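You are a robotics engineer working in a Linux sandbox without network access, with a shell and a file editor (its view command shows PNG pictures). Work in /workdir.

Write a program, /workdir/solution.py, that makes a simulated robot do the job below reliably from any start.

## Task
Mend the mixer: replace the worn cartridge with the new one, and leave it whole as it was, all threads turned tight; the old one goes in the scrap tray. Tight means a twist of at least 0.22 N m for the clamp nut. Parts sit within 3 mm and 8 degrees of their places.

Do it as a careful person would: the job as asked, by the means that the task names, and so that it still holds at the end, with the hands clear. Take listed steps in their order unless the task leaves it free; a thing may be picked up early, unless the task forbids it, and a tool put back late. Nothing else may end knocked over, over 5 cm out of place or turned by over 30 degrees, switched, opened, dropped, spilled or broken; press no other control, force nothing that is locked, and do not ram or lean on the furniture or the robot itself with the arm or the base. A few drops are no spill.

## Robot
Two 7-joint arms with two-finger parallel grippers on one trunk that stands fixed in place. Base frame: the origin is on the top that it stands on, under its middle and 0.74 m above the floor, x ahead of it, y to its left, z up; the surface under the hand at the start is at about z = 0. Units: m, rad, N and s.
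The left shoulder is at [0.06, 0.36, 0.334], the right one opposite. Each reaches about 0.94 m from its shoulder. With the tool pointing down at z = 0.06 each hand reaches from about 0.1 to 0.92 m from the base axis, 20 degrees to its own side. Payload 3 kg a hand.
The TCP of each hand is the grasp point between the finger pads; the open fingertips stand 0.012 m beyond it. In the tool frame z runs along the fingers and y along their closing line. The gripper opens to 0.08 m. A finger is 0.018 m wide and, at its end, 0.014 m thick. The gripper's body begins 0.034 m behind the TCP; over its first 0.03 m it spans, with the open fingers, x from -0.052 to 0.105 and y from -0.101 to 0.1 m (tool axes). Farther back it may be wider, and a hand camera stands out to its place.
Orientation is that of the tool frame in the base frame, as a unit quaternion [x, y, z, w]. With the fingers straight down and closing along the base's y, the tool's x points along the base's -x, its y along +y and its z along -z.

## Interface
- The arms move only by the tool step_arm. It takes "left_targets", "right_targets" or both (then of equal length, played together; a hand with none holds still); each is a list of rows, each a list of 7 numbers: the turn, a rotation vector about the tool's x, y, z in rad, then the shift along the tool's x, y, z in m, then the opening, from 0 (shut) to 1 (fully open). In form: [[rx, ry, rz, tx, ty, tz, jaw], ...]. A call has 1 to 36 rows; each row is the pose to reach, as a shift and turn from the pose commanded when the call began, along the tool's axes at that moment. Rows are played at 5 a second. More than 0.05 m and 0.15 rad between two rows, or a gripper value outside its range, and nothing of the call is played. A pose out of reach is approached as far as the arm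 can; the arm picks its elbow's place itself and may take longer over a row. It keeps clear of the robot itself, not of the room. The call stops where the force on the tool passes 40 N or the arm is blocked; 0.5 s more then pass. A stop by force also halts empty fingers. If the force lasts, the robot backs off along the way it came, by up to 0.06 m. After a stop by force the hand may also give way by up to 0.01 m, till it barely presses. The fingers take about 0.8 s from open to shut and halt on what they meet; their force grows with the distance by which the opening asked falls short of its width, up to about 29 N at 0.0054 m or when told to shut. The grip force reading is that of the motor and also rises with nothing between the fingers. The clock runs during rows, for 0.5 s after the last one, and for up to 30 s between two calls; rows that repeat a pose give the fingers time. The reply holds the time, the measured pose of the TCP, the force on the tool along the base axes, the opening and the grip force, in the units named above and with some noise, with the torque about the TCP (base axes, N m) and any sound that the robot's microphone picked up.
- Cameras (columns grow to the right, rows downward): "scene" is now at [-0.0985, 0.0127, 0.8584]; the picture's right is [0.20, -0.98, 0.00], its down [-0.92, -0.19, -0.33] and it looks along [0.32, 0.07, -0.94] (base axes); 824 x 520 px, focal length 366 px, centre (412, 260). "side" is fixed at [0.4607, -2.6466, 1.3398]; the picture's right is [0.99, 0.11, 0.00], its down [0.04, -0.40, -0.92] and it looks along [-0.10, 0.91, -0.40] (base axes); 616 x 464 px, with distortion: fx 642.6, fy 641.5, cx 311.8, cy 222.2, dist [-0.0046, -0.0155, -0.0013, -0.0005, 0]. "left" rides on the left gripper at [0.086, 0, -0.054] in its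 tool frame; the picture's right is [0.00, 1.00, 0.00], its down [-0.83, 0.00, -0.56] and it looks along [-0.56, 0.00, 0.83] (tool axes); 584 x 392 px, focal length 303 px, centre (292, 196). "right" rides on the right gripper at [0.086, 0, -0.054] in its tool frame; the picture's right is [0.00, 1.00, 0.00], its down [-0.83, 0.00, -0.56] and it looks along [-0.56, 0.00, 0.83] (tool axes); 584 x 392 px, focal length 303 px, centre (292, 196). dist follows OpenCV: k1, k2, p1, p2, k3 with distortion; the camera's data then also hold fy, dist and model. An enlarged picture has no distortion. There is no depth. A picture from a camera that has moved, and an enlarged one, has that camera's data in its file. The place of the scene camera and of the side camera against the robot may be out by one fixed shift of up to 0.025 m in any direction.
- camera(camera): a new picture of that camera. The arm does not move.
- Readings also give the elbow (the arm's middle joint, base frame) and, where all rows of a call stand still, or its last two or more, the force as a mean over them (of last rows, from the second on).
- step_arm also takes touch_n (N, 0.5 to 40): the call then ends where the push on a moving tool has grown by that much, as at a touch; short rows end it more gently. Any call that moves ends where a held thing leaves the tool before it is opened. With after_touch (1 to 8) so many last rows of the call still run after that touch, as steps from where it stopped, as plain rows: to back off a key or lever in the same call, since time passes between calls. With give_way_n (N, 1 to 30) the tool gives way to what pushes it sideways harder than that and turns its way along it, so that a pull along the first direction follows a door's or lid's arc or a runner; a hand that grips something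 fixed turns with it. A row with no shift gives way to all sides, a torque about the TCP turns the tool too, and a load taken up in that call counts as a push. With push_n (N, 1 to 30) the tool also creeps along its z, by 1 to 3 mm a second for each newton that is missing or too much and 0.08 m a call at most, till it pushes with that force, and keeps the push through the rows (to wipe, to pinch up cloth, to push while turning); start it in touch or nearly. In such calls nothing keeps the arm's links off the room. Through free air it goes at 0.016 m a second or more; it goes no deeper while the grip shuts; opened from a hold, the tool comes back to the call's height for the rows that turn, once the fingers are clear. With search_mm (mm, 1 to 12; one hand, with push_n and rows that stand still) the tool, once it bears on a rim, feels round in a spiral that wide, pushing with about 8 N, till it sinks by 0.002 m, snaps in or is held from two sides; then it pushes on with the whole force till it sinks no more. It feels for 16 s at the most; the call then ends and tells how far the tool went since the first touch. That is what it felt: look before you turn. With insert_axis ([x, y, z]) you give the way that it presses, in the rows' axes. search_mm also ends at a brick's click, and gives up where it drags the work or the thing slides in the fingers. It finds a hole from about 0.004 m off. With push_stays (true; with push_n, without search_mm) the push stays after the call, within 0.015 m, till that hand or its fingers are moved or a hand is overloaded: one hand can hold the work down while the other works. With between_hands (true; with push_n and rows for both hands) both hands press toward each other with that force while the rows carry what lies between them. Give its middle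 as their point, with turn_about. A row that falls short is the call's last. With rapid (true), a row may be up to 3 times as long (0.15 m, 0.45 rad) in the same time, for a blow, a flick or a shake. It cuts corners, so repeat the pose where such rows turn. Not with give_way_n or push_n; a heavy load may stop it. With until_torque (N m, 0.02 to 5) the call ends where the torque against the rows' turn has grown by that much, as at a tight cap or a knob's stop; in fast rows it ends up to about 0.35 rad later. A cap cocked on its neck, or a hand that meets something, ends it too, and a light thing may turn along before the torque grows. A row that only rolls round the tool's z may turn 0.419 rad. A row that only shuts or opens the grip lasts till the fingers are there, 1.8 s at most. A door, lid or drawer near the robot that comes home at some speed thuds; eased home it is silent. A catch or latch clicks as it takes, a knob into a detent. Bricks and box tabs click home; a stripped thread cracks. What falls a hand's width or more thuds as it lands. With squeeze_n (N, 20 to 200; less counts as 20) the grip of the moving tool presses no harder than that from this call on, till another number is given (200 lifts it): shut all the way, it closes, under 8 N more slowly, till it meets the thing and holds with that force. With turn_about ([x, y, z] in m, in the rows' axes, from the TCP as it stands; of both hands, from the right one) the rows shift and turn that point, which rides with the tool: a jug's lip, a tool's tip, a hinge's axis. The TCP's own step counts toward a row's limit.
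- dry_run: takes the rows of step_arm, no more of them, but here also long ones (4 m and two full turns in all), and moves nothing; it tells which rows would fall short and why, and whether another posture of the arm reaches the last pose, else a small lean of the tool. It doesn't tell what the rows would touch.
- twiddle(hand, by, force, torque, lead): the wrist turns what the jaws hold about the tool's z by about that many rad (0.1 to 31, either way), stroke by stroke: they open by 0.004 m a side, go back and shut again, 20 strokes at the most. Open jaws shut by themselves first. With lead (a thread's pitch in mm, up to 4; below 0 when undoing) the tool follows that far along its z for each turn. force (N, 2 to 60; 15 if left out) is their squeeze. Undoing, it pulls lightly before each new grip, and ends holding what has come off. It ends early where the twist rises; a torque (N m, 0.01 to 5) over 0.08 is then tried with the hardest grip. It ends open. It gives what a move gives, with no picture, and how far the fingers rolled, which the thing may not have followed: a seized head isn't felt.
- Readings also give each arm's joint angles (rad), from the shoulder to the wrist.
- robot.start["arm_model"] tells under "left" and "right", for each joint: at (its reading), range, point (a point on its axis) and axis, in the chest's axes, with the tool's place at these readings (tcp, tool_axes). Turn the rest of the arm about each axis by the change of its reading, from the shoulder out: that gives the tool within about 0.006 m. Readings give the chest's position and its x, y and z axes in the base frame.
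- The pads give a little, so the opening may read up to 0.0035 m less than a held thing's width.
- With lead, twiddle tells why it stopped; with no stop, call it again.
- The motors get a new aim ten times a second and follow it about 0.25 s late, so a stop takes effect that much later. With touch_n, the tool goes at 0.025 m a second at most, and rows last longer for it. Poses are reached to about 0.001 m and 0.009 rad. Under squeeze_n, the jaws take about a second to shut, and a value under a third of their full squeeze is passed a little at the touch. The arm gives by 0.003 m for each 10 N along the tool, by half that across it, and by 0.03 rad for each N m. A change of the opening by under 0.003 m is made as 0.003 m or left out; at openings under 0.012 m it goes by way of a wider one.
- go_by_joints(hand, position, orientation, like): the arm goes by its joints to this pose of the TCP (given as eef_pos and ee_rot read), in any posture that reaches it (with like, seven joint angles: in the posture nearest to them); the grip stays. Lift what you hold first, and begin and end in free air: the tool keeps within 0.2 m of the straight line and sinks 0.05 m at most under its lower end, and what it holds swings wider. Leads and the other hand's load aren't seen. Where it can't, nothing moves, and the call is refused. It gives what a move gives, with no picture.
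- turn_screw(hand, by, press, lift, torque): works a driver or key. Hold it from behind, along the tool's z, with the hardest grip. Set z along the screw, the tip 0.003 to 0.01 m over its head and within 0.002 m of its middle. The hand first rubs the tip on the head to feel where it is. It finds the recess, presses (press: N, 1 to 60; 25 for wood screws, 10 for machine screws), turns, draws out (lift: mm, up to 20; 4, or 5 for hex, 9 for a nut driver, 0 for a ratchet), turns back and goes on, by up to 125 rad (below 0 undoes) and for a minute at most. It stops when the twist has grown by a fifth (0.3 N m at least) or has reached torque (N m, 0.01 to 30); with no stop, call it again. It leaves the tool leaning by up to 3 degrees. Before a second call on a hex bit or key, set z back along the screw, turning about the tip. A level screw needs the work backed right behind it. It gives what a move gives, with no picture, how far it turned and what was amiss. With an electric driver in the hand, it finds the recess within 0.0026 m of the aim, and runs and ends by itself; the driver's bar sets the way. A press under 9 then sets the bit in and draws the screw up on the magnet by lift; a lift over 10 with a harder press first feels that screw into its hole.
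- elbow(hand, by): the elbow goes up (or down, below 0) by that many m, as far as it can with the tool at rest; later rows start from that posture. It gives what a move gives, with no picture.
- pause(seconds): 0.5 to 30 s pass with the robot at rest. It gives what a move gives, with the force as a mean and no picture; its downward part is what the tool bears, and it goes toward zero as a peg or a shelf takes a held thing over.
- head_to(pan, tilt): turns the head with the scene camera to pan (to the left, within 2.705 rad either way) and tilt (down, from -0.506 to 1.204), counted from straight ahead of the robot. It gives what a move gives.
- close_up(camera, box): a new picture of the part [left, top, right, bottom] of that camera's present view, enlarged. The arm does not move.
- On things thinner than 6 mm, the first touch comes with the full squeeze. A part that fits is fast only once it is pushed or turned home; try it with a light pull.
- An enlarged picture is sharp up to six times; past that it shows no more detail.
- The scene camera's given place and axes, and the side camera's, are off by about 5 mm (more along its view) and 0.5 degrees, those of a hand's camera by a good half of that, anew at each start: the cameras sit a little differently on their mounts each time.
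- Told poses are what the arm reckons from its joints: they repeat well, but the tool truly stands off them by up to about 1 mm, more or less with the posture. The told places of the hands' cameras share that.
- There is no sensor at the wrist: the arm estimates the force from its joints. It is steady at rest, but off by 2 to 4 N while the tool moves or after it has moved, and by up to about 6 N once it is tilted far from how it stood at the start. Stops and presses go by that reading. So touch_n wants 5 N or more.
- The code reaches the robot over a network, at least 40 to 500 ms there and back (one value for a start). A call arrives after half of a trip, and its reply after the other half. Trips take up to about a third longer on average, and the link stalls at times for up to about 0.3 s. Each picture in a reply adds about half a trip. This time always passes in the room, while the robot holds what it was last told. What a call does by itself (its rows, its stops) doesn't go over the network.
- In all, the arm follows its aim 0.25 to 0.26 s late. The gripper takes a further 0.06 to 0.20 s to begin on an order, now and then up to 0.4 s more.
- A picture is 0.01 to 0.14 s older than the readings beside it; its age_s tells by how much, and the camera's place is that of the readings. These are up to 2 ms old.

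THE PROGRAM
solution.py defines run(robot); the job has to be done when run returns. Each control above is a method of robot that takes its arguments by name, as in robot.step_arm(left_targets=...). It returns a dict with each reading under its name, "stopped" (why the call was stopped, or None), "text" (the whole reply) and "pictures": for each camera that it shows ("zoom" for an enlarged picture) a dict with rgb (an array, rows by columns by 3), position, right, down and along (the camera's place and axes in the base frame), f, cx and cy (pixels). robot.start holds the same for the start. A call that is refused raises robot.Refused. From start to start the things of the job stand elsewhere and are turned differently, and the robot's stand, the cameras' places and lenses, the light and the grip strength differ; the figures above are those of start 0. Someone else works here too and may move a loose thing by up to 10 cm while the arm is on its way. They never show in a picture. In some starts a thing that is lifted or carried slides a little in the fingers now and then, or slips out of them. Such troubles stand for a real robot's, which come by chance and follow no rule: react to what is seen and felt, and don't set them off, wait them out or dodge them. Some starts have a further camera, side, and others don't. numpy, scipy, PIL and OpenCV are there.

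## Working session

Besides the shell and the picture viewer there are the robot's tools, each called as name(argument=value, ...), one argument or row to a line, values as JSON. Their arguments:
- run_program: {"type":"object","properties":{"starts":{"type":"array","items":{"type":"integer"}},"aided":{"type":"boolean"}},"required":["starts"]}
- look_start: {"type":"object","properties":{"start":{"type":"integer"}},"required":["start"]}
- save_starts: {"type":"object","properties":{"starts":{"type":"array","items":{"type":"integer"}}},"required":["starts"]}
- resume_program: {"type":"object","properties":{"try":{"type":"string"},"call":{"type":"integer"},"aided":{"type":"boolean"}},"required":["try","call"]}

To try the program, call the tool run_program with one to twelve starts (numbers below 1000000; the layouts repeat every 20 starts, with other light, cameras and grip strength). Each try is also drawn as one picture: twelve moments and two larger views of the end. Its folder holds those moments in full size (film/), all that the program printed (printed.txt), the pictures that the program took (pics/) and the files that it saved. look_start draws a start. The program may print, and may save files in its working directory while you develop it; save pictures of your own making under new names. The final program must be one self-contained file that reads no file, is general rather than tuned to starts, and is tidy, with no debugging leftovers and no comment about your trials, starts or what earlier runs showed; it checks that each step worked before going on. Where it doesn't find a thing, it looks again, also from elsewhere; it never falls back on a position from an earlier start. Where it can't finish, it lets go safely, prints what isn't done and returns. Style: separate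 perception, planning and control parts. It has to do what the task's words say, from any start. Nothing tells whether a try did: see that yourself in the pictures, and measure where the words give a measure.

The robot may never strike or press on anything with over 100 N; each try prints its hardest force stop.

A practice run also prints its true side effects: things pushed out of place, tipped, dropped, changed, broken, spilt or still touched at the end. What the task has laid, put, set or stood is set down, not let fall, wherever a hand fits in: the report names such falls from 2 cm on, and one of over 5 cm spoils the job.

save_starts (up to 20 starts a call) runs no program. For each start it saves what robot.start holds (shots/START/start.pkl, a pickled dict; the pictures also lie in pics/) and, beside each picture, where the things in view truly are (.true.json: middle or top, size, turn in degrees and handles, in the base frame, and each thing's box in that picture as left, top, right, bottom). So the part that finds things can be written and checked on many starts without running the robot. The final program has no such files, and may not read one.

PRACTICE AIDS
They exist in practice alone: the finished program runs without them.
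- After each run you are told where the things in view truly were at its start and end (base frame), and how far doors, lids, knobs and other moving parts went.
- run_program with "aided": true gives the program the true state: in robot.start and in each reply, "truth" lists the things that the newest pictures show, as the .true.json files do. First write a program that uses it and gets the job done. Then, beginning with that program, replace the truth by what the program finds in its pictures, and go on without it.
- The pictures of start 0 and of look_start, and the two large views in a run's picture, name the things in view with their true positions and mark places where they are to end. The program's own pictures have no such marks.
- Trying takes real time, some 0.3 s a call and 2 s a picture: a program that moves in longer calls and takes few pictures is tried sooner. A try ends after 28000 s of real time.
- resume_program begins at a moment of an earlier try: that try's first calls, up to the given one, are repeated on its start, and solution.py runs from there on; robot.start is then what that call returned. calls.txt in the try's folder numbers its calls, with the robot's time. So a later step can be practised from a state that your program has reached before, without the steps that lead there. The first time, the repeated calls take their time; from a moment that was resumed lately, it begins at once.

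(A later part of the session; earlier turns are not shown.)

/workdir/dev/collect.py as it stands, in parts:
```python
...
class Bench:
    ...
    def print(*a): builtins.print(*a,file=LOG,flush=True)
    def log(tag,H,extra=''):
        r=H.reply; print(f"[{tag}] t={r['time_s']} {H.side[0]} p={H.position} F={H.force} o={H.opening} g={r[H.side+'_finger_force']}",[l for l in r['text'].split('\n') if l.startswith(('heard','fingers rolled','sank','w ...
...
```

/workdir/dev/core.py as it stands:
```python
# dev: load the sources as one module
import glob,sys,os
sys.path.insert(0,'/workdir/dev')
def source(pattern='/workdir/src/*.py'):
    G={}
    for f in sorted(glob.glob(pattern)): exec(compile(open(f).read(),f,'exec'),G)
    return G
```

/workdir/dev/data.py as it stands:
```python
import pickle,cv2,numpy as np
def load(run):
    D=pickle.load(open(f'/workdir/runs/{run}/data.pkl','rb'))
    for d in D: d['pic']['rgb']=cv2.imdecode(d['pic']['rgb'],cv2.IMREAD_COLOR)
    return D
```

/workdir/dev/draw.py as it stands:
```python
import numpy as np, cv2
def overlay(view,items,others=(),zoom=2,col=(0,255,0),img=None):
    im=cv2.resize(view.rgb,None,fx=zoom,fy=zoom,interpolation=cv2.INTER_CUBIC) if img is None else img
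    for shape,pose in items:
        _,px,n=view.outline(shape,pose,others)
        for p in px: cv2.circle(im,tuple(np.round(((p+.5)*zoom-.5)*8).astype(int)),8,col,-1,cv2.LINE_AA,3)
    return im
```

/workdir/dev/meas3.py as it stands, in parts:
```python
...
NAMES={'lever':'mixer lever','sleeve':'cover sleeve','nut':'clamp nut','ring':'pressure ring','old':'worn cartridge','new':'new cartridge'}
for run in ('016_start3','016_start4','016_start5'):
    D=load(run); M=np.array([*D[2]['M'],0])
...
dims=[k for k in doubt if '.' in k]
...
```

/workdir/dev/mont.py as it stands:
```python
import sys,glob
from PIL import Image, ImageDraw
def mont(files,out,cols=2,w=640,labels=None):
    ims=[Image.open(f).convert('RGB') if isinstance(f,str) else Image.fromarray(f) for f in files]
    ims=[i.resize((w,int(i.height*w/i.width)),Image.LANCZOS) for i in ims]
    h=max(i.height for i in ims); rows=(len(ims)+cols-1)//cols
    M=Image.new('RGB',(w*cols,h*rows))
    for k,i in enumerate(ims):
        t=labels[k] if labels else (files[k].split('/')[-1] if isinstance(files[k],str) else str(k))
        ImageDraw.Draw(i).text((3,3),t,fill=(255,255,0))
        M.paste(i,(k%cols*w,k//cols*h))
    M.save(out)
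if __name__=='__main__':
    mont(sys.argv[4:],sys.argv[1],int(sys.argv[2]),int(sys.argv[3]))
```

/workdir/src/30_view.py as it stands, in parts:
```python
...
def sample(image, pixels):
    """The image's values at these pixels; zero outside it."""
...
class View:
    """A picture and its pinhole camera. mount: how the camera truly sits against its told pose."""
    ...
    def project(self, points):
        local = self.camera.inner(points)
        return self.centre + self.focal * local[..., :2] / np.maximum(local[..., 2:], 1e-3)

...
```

View /workdir/m.png

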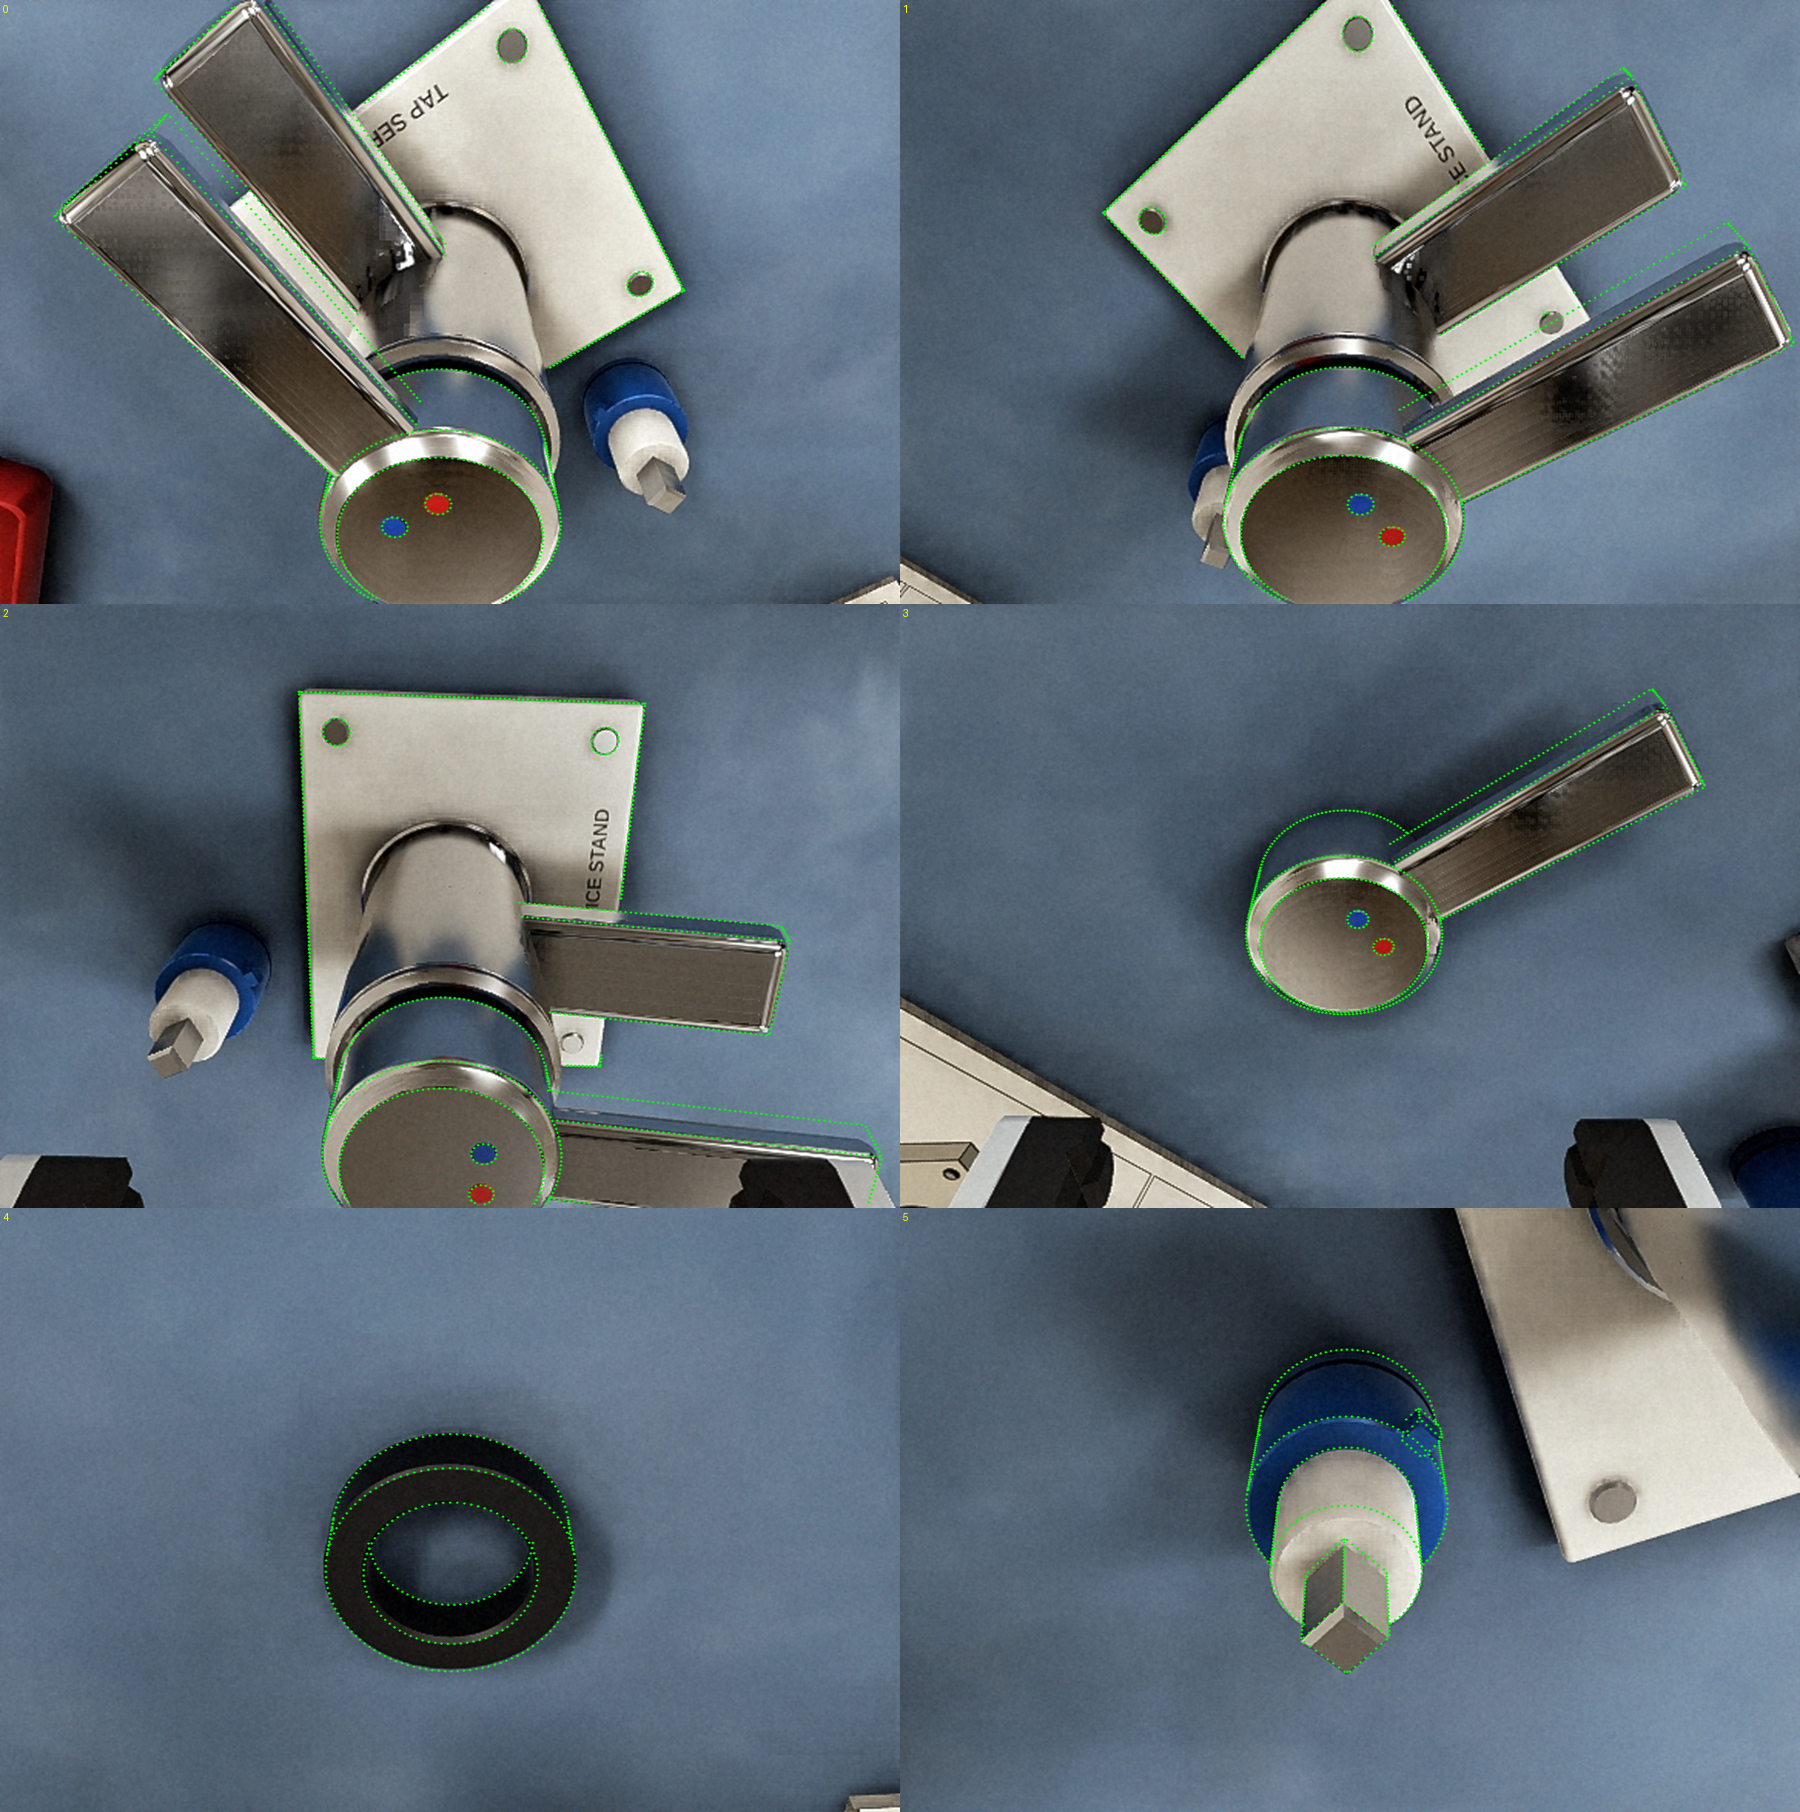

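```bash
cd /workdir
cat > dev/col1.py <<'P'
from core import source
import numpy as np, cv2, pickle, json
from mont import mont
G=source('/workdir/src/[123]*.py'); globals().update(G)
np.set_printoptions(suppress=True,precision=2,linewidth=150)
ims=[]
for s in range(20):
    st=pickle.load(open(f'/workdir/shots/{s}/start.pkl','rb')); row=[]
    for cam in ('scene','right','left'):
        rgb=st['pictures'][cam]['rgb'].astype(float); r,g,b=rgb.transpose(2,0,1)
        m=(b>r*1.15)&(b>40)
        pale=(rgb.min(2)>130)&(b<r*1.1)
        row.append(f"{np.median(rgb[m],0).astype(int)} {np.median(rgb[pale],0).astype(int) if pale.any() else ''}")
    print(s,*row,np.round(st['pictures']['scene']['position'],2),round(st['pictures']['scene']['f']),st['head pan, tilt'])
    ims.append(st['pictures']['scene']['rgb'])
mont(ims,'/workdir/m.png',4,480)
P
cd dev && python3 col1.py
```

```text
0 [65 75 85] [205 192 175] [62 69 75] [203 182 156] [45 55 65] [184 176 157] [-0.1   0.01  0.86] 366 [0.204, 1.234]
1 [ 84 103 122] [195 188 174] [62 79 94] [171 168 153] [46 58 67] [162 154 137] [-0.09 -0.01  0.86] 382 [-0.093, 1.176]
2 [ 83 104 122] [195 193 178] [69 83 97] [195 186 172] [72 86 98] [187 178 160] [-0.09  0.02  0.87] 410 [0.204, 1.117]
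3 [ 80  96 115] [192 185 178] [ 79  95 112] [185 172 157] [ 70  86 102] [193 189 178] [-0.09 -0.    0.86] 334 [-0.014, 1.148]
4 [ 92 108 127] [192 184 172] [ 89 106 124] [190 184 172] [ 85  99 113] [192 181 164] [-0.09  0.    0.86] 385 [0.019, 1.14]
5 [ 87 110 138] [193 192 187] [ 94 120 151] [182 182 175] [ 79 100 126] [190 188 183] [-0.09  0.    0.86] 330 [0.017, 1.136]
6 [ 93 111 134] [204 195 183] [ 89 105 126] [192 184 174] [ 78  97 117] [207 204 195] [-0.1  -0.01  0.86] 422 [-0.133, 1.216]
7 [104 123 144] [211 204 195] [ 75  87 101] [175 162 147] [60 73 87] [171 162 149] [-0.08 -0.    0.87] 331 [-0.024, 1.063]
8 [ 76  88 101] [204 194 184] [61 68 75] [181 167 147] [65 74 84] [206 194 179] [-0.08  0.01  0.87] 400 [0.082, 1.058]
9 [ 77  97 115] [190 188 176] [62 77 94] [173 164 154] [64 77 88] [175 166 148] [-0.1  -0.02  0.86] 364 [-0.288, 1.222]
10 [64 76 95] [204 189 181] [ 68  87 111] [186 187 184] [ 73  92 117] [177 175 171] [-0.08  0.02  0.87] 307 [0.246, 1.079]
11 [ 75  94 107] [202 199 185] [61 76 89] [202 197 180] [57 71 82] [193 189 176] [-0.09  0.01  0.86] 418 [0.18, 1.18]
12 [ 73  91 113] [182 179 176] [63 76 91] [195 182 169] [ 73  89 107] [183 173 161] [-0.09  0.01  0.86] 310 [0.105, 1.185]
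13 [ 87 100 116] [218 209 200] [55 68 79] [195 193 175] [69 84 98] [184 181 167] [-0.08  0.01  0.87] 405 [0.105, 1.018]
14 [ 88 108 120] [210 207 189] [68 80 88] [197 184 161] [67 79 85] [180 167 143] [-0.09  0.02  0.87] 404 [0.279, 1.131]
15 [77 90 95] [205 198 184] [ 87 104 110] [185 177 149] [81 94 98] [203 191 163] [-0.08  0.01  0.87] 325 [0.138, 1.045]
16 [80 91 99] [211 200 181] [68 79 89] [206 197 176] [68 77 82] [196 179 150] [-0.09 -0.01  0.86] 390 [-0.202, 1.192]
17 [ 90 105 117] [200 191 173] [72 81 89] [217 200 175] [39 46 51]  [-0.09 -0.01  0.86] 373 [-0.143, 1.201]
18 [ 95 115 134] [206 197 179] [ 75  89 101] [202 192 174] [71 84 95] [207 197 179] [-0.09 -0.    0.86] 371 [-0.035, 1.196]
19 [ 79  95 107] [221 214 198] [69 79 84] [195 179 156] [58 73 81] [178 173 151] [-0.09 -0.02  0.87] 314 [-0.237, 1.131]
```

View /workdir/m.png

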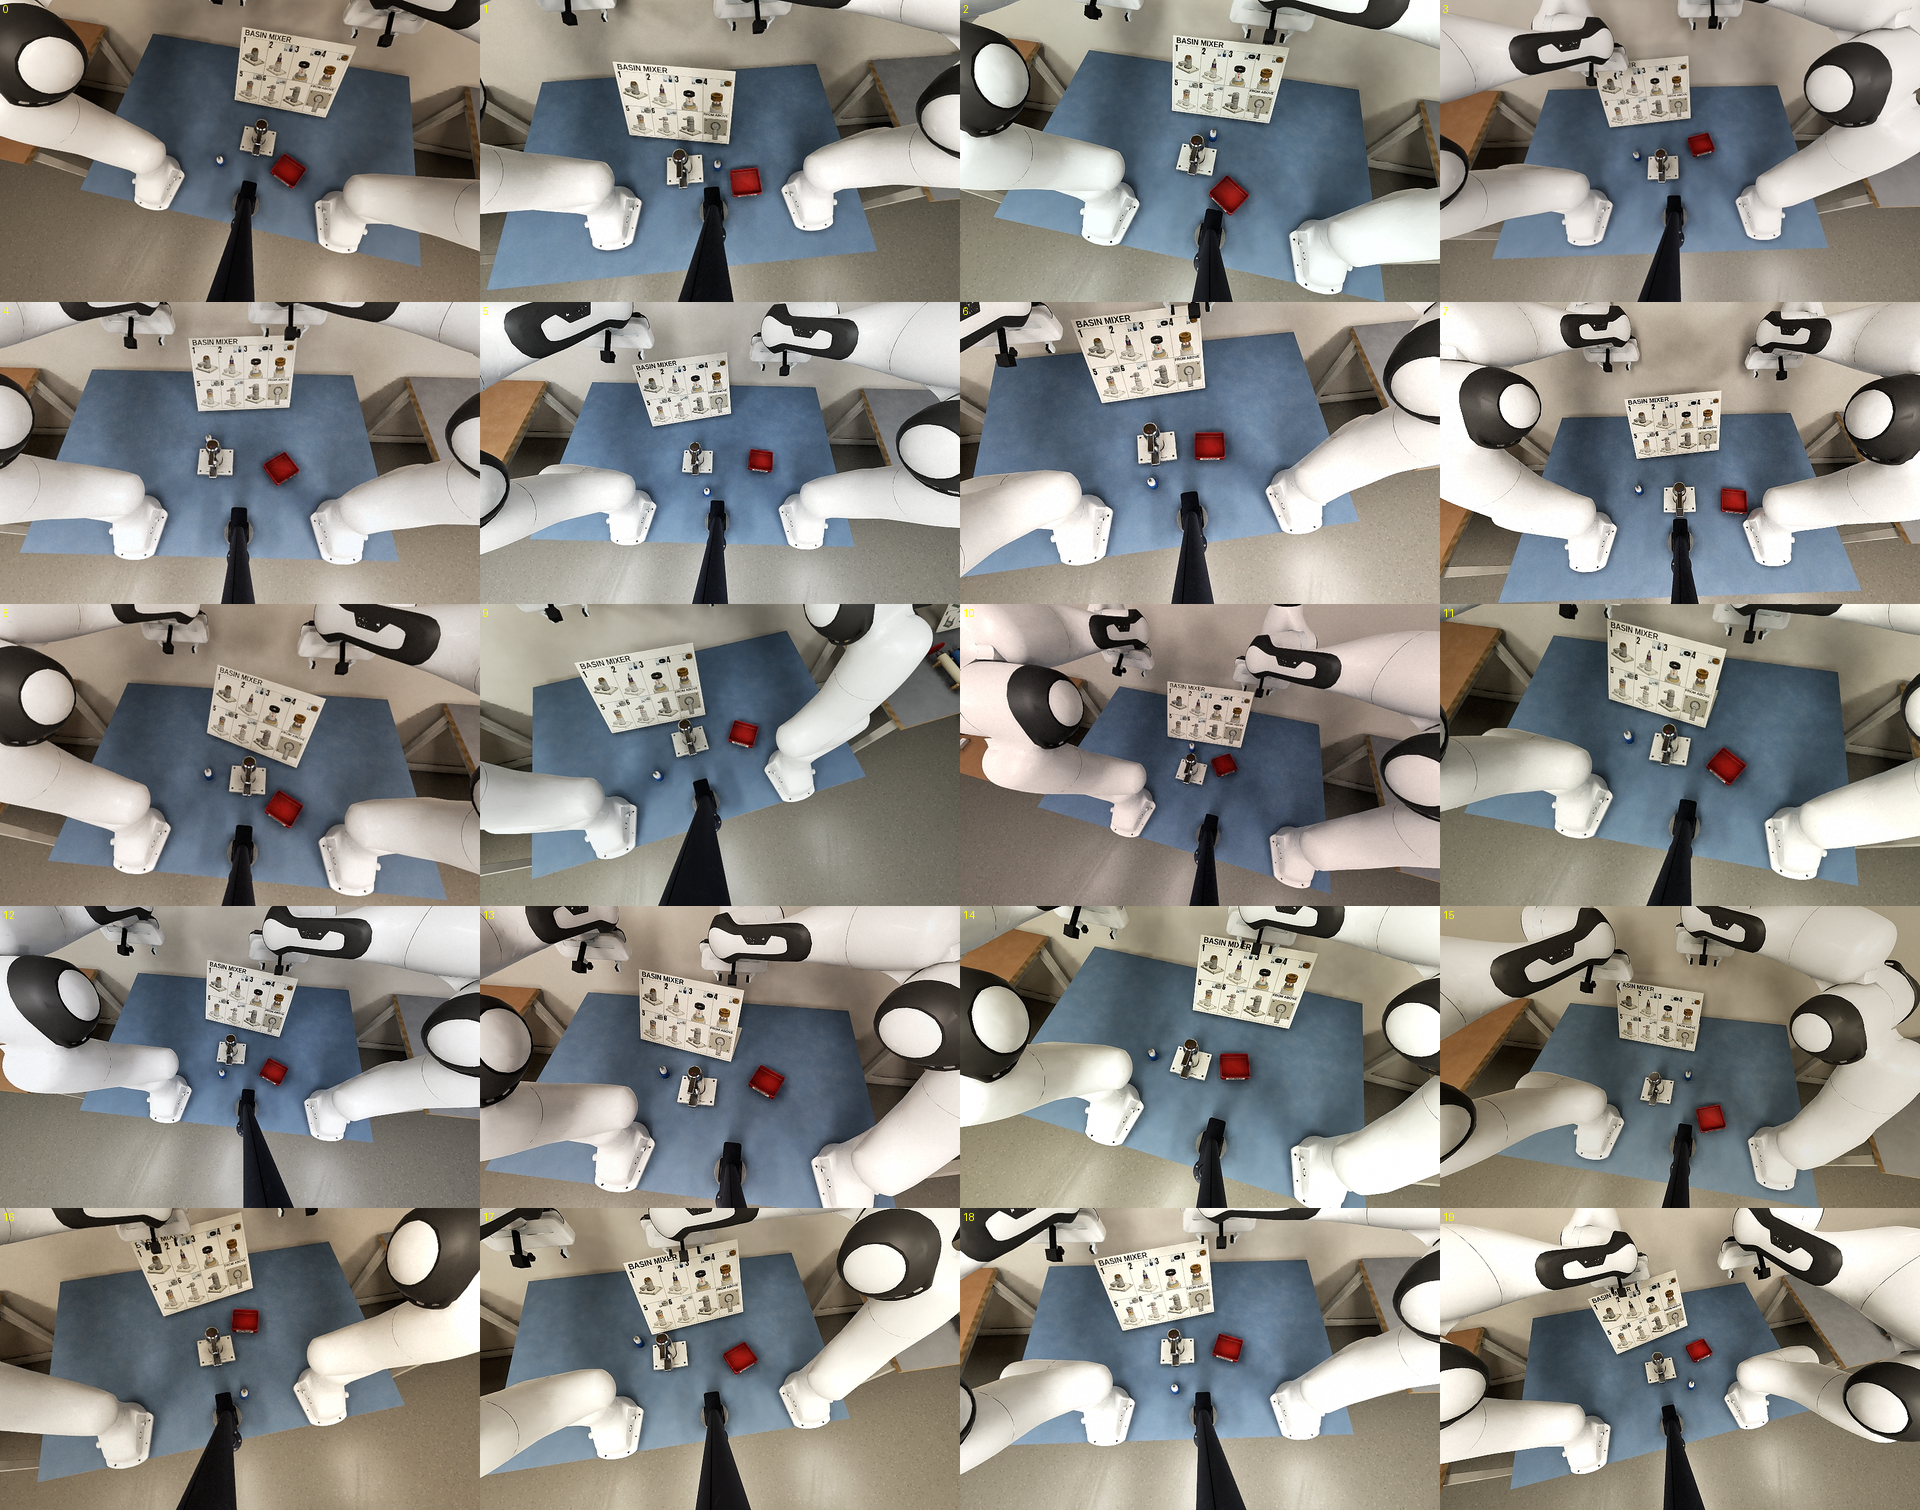

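```bash
cd /workdir && cat > dev/col2.py <<'P'
from core import source
import numpy as np, cv2, pickle, json
from data import load
from mont import mont
G=source('/workdir/src/[123]*.py'); globals().update(G)
np.set_printoptions(suppress=True,precision=2,linewidth=150)
def feats(rgb):
    L=np.log(cv2.GaussianBlur(rgb.astype(np.float32),(0,0),.8)+12); r,g,b=L.transpose(2,0,1)
    F=np.dstack([r-b,g-(r+b)/2,(r+g+b)/3]); m=(F[...,0]<-.06)&(F[...,0]>-.6)&(F[...,2]>3.7)
    return F-np.median(F[m],0),np.median(F[m],0)
D=load('016_start4')
pts={8:dict(blue=(290,140),bluetop=(240,210),blueside=(300,120),neck=(290,175),stem=(290,285),stemside=(278,250),plate=(520,130),shadow=(400,110),shadow2=(250,110),bench=(100,300)),
28:dict(nuttop=(290,300),nutside=(290,120),nutside2=(220,160),hole=(290,220)),35:dict(ringtop=(290,290),ringside=(290,155),ringin=(290,265)),
42:dict(body=(290,115),top=(235,200),neck=(290,200),stem=(290,280),stemtop=(290,330)),22:dict(top=(290,330),top2=(370,230),top3=(290,180),side=(290,110),hole=(290,220)),
15:dict(top=(270,230),handle=(420,135)),47:dict(floor=(290,110),wall=(290,175),rim=(215,130),leaf=(330,360),finger=(150,330)),
49:dict(ring=(595,85),nut=(10,290),old=(685,160),new=(160,205),lever=(363,160),handle=(363,195),sleeve=(465,140),plate=(200,290),tray=(480,320),arm=(790,350),mast=(295,510))}
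for i,d in pts.items():
    F,ref=feats(D[i]['pic']['rgb']); print(i,ref,{k:F[v-1:v+2,u-1:u+2].mean((0,1)).round(2).tolist() for k,(u,v) in d.items()}.__repr__().replace('000000','')[:0],' '.join(f"{k}{F[v-1:v+2,u-1:u+2].mean((0,1))}" for k,(u,v) in d.items()))
for s in (0,5,10,15,17,19):
    st=pickle.load(open(f'/workdir/shots/{s}/start.pkl','rb')); v=View(st['pictures']['scene']); F,ref=feats(v.rgb)
    xs=np.stack(np.meshgrid(np.arange(.1,.45,.005),np.arange(-.3,.3,.005),0),-1).reshape(-1,3); f=sample(F,v.project(xs)); b=f[np.abs(f[:,0])<.2]
    print(s,ref,'bench',np.percentile(b,[2,98],axis=0).ravel(),'pale',np.median(f[(f[:,2]>.4)],0),'red',np.median(f[(f[:,0]>1)],0),'blue',np.percentile(f[:,0],.1))
P
cd dev && python3 col2.py
```

```text
8 [-0.29  0.01  4.72]  blue[-0.85  0.03 -0.49] bluetop[-0.78  0.03 -0.93] blueside[-0.93  0.05 -1.02] neck[0.4  0.   0.44] stem[ 0.51  0.01 -0.09] stemside[ 0.39  0.   -0.2 ] plate[0.36 0.   0.71] shadow[0.4  0.   0.39] shadow2[-0.37 -0.02 -1.25] bench[-0.    0.   -0.05]
28 [-0.31  0.01  4.76]  nuttop[ 2.17  0.51 -0.5 ] nutside[ 1.38  0.37 -0.96] nutside2[ 1.48  0.37 -0.61] hole[-0.   -0.05 -1.65]
35 [-0.31  0.01  4.83]  ringtop[ 0.45  0.01 -1.23] ringside[ 0.22 -0.04 -1.79] ringin[ 0.27 -0.02 -2.  ]
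42 [-0.29  0.01  4.69]  body[0.58 0.05 0.3 ] top[ 1.19  0.1  -0.39] neck[0.49 0.05 0.54] stem[ 2.02  0.5  -0.67] stemtop[ 2.06  0.5  -0.38]
22 [-0.31  0.01  4.75]  top[0.47 0.01 0.4 ] top2[ 0.88  0.06 -0.67] top3[ 0.65  0.03 -1.04] side[-0.11 -0.   -0.22] hole[ 0.34 -0.03 -2.17]
15 [-0.31  0.01  4.7 ]  top[0.51 0.01 0.22] handle[ 0.52  0.02 -0.76]
47 [-0.27  0.01  4.63]  floor[ 1.9  -0.68 -0.56] wall[ 1.39 -0.47 -0.5 ] rim[ 2.21 -0.88 -1.11] leaf[0.46 0.02 0.39] finger[ 0.38 -0.   -0.88]
49 [-0.3  -0.    4.76]  ring[ 0.33 -0.   -1.91] nut[ 2.23  0.51 -0.89] old[ 1.12  0.08 -0.52] new[-0.74  0.   -0.38] lever[0.49 0.01 0.16] handle[0.43 0.   0.4 ] sleeve[0.46 0.   0.3 ] plate[0.46 0.01 0.  ] tray[ 1.75 -0.61 -0.47] arm[ 0.31 -0.    0.69] mast[ 0.16 -0.05 -1.55]
0 [-0.23  0.01  4.46] bench [-0.04 -0.02 -0.37  0.08  0.01  0.23] pale [0.43 0.02 0.64] red [ 1.92 -0.69 -0.81] blue -0.5991284
5 [-0.4   0.01  4.8 ] bench [-0.05 -0.02 -0.3   0.06  0.01  0.17] pale [0.43 0.   0.57] red [ 1.95 -0.71 -0.98] blue -0.53492147
10 [-0.33 -0.02  4.5 ] bench [-0.05 -0.03 -0.41  0.08  0.02  0.15] pale [0.46 0.01 0.69] red [ 1.95 -0.73 -1.03] blue -0.8070495
15 [-0.18  0.04  4.59] bench [-0.04 -0.01 -0.32  0.04  0.01  0.17] pale [ 0.33 -0.01  0.65] red [ 1.69 -0.59 -0.6 ] blue -0.6984589
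17 [-0.22  0.02  4.75] bench [-0.04 -0.01 -0.42  0.09  0.01  0.22] pale [0.36 0.01 0.62] red [ 1.92 -0.67 -0.91] blue -1.0590132
19 [-0.26  0.03  4.66] bench [-0.04 -0.02 -0.28  0.1   0.01  0.19] pale [0.42 0.   0.62] red [ 2.01 -0.71 -0.83] blue -0.61305785
```

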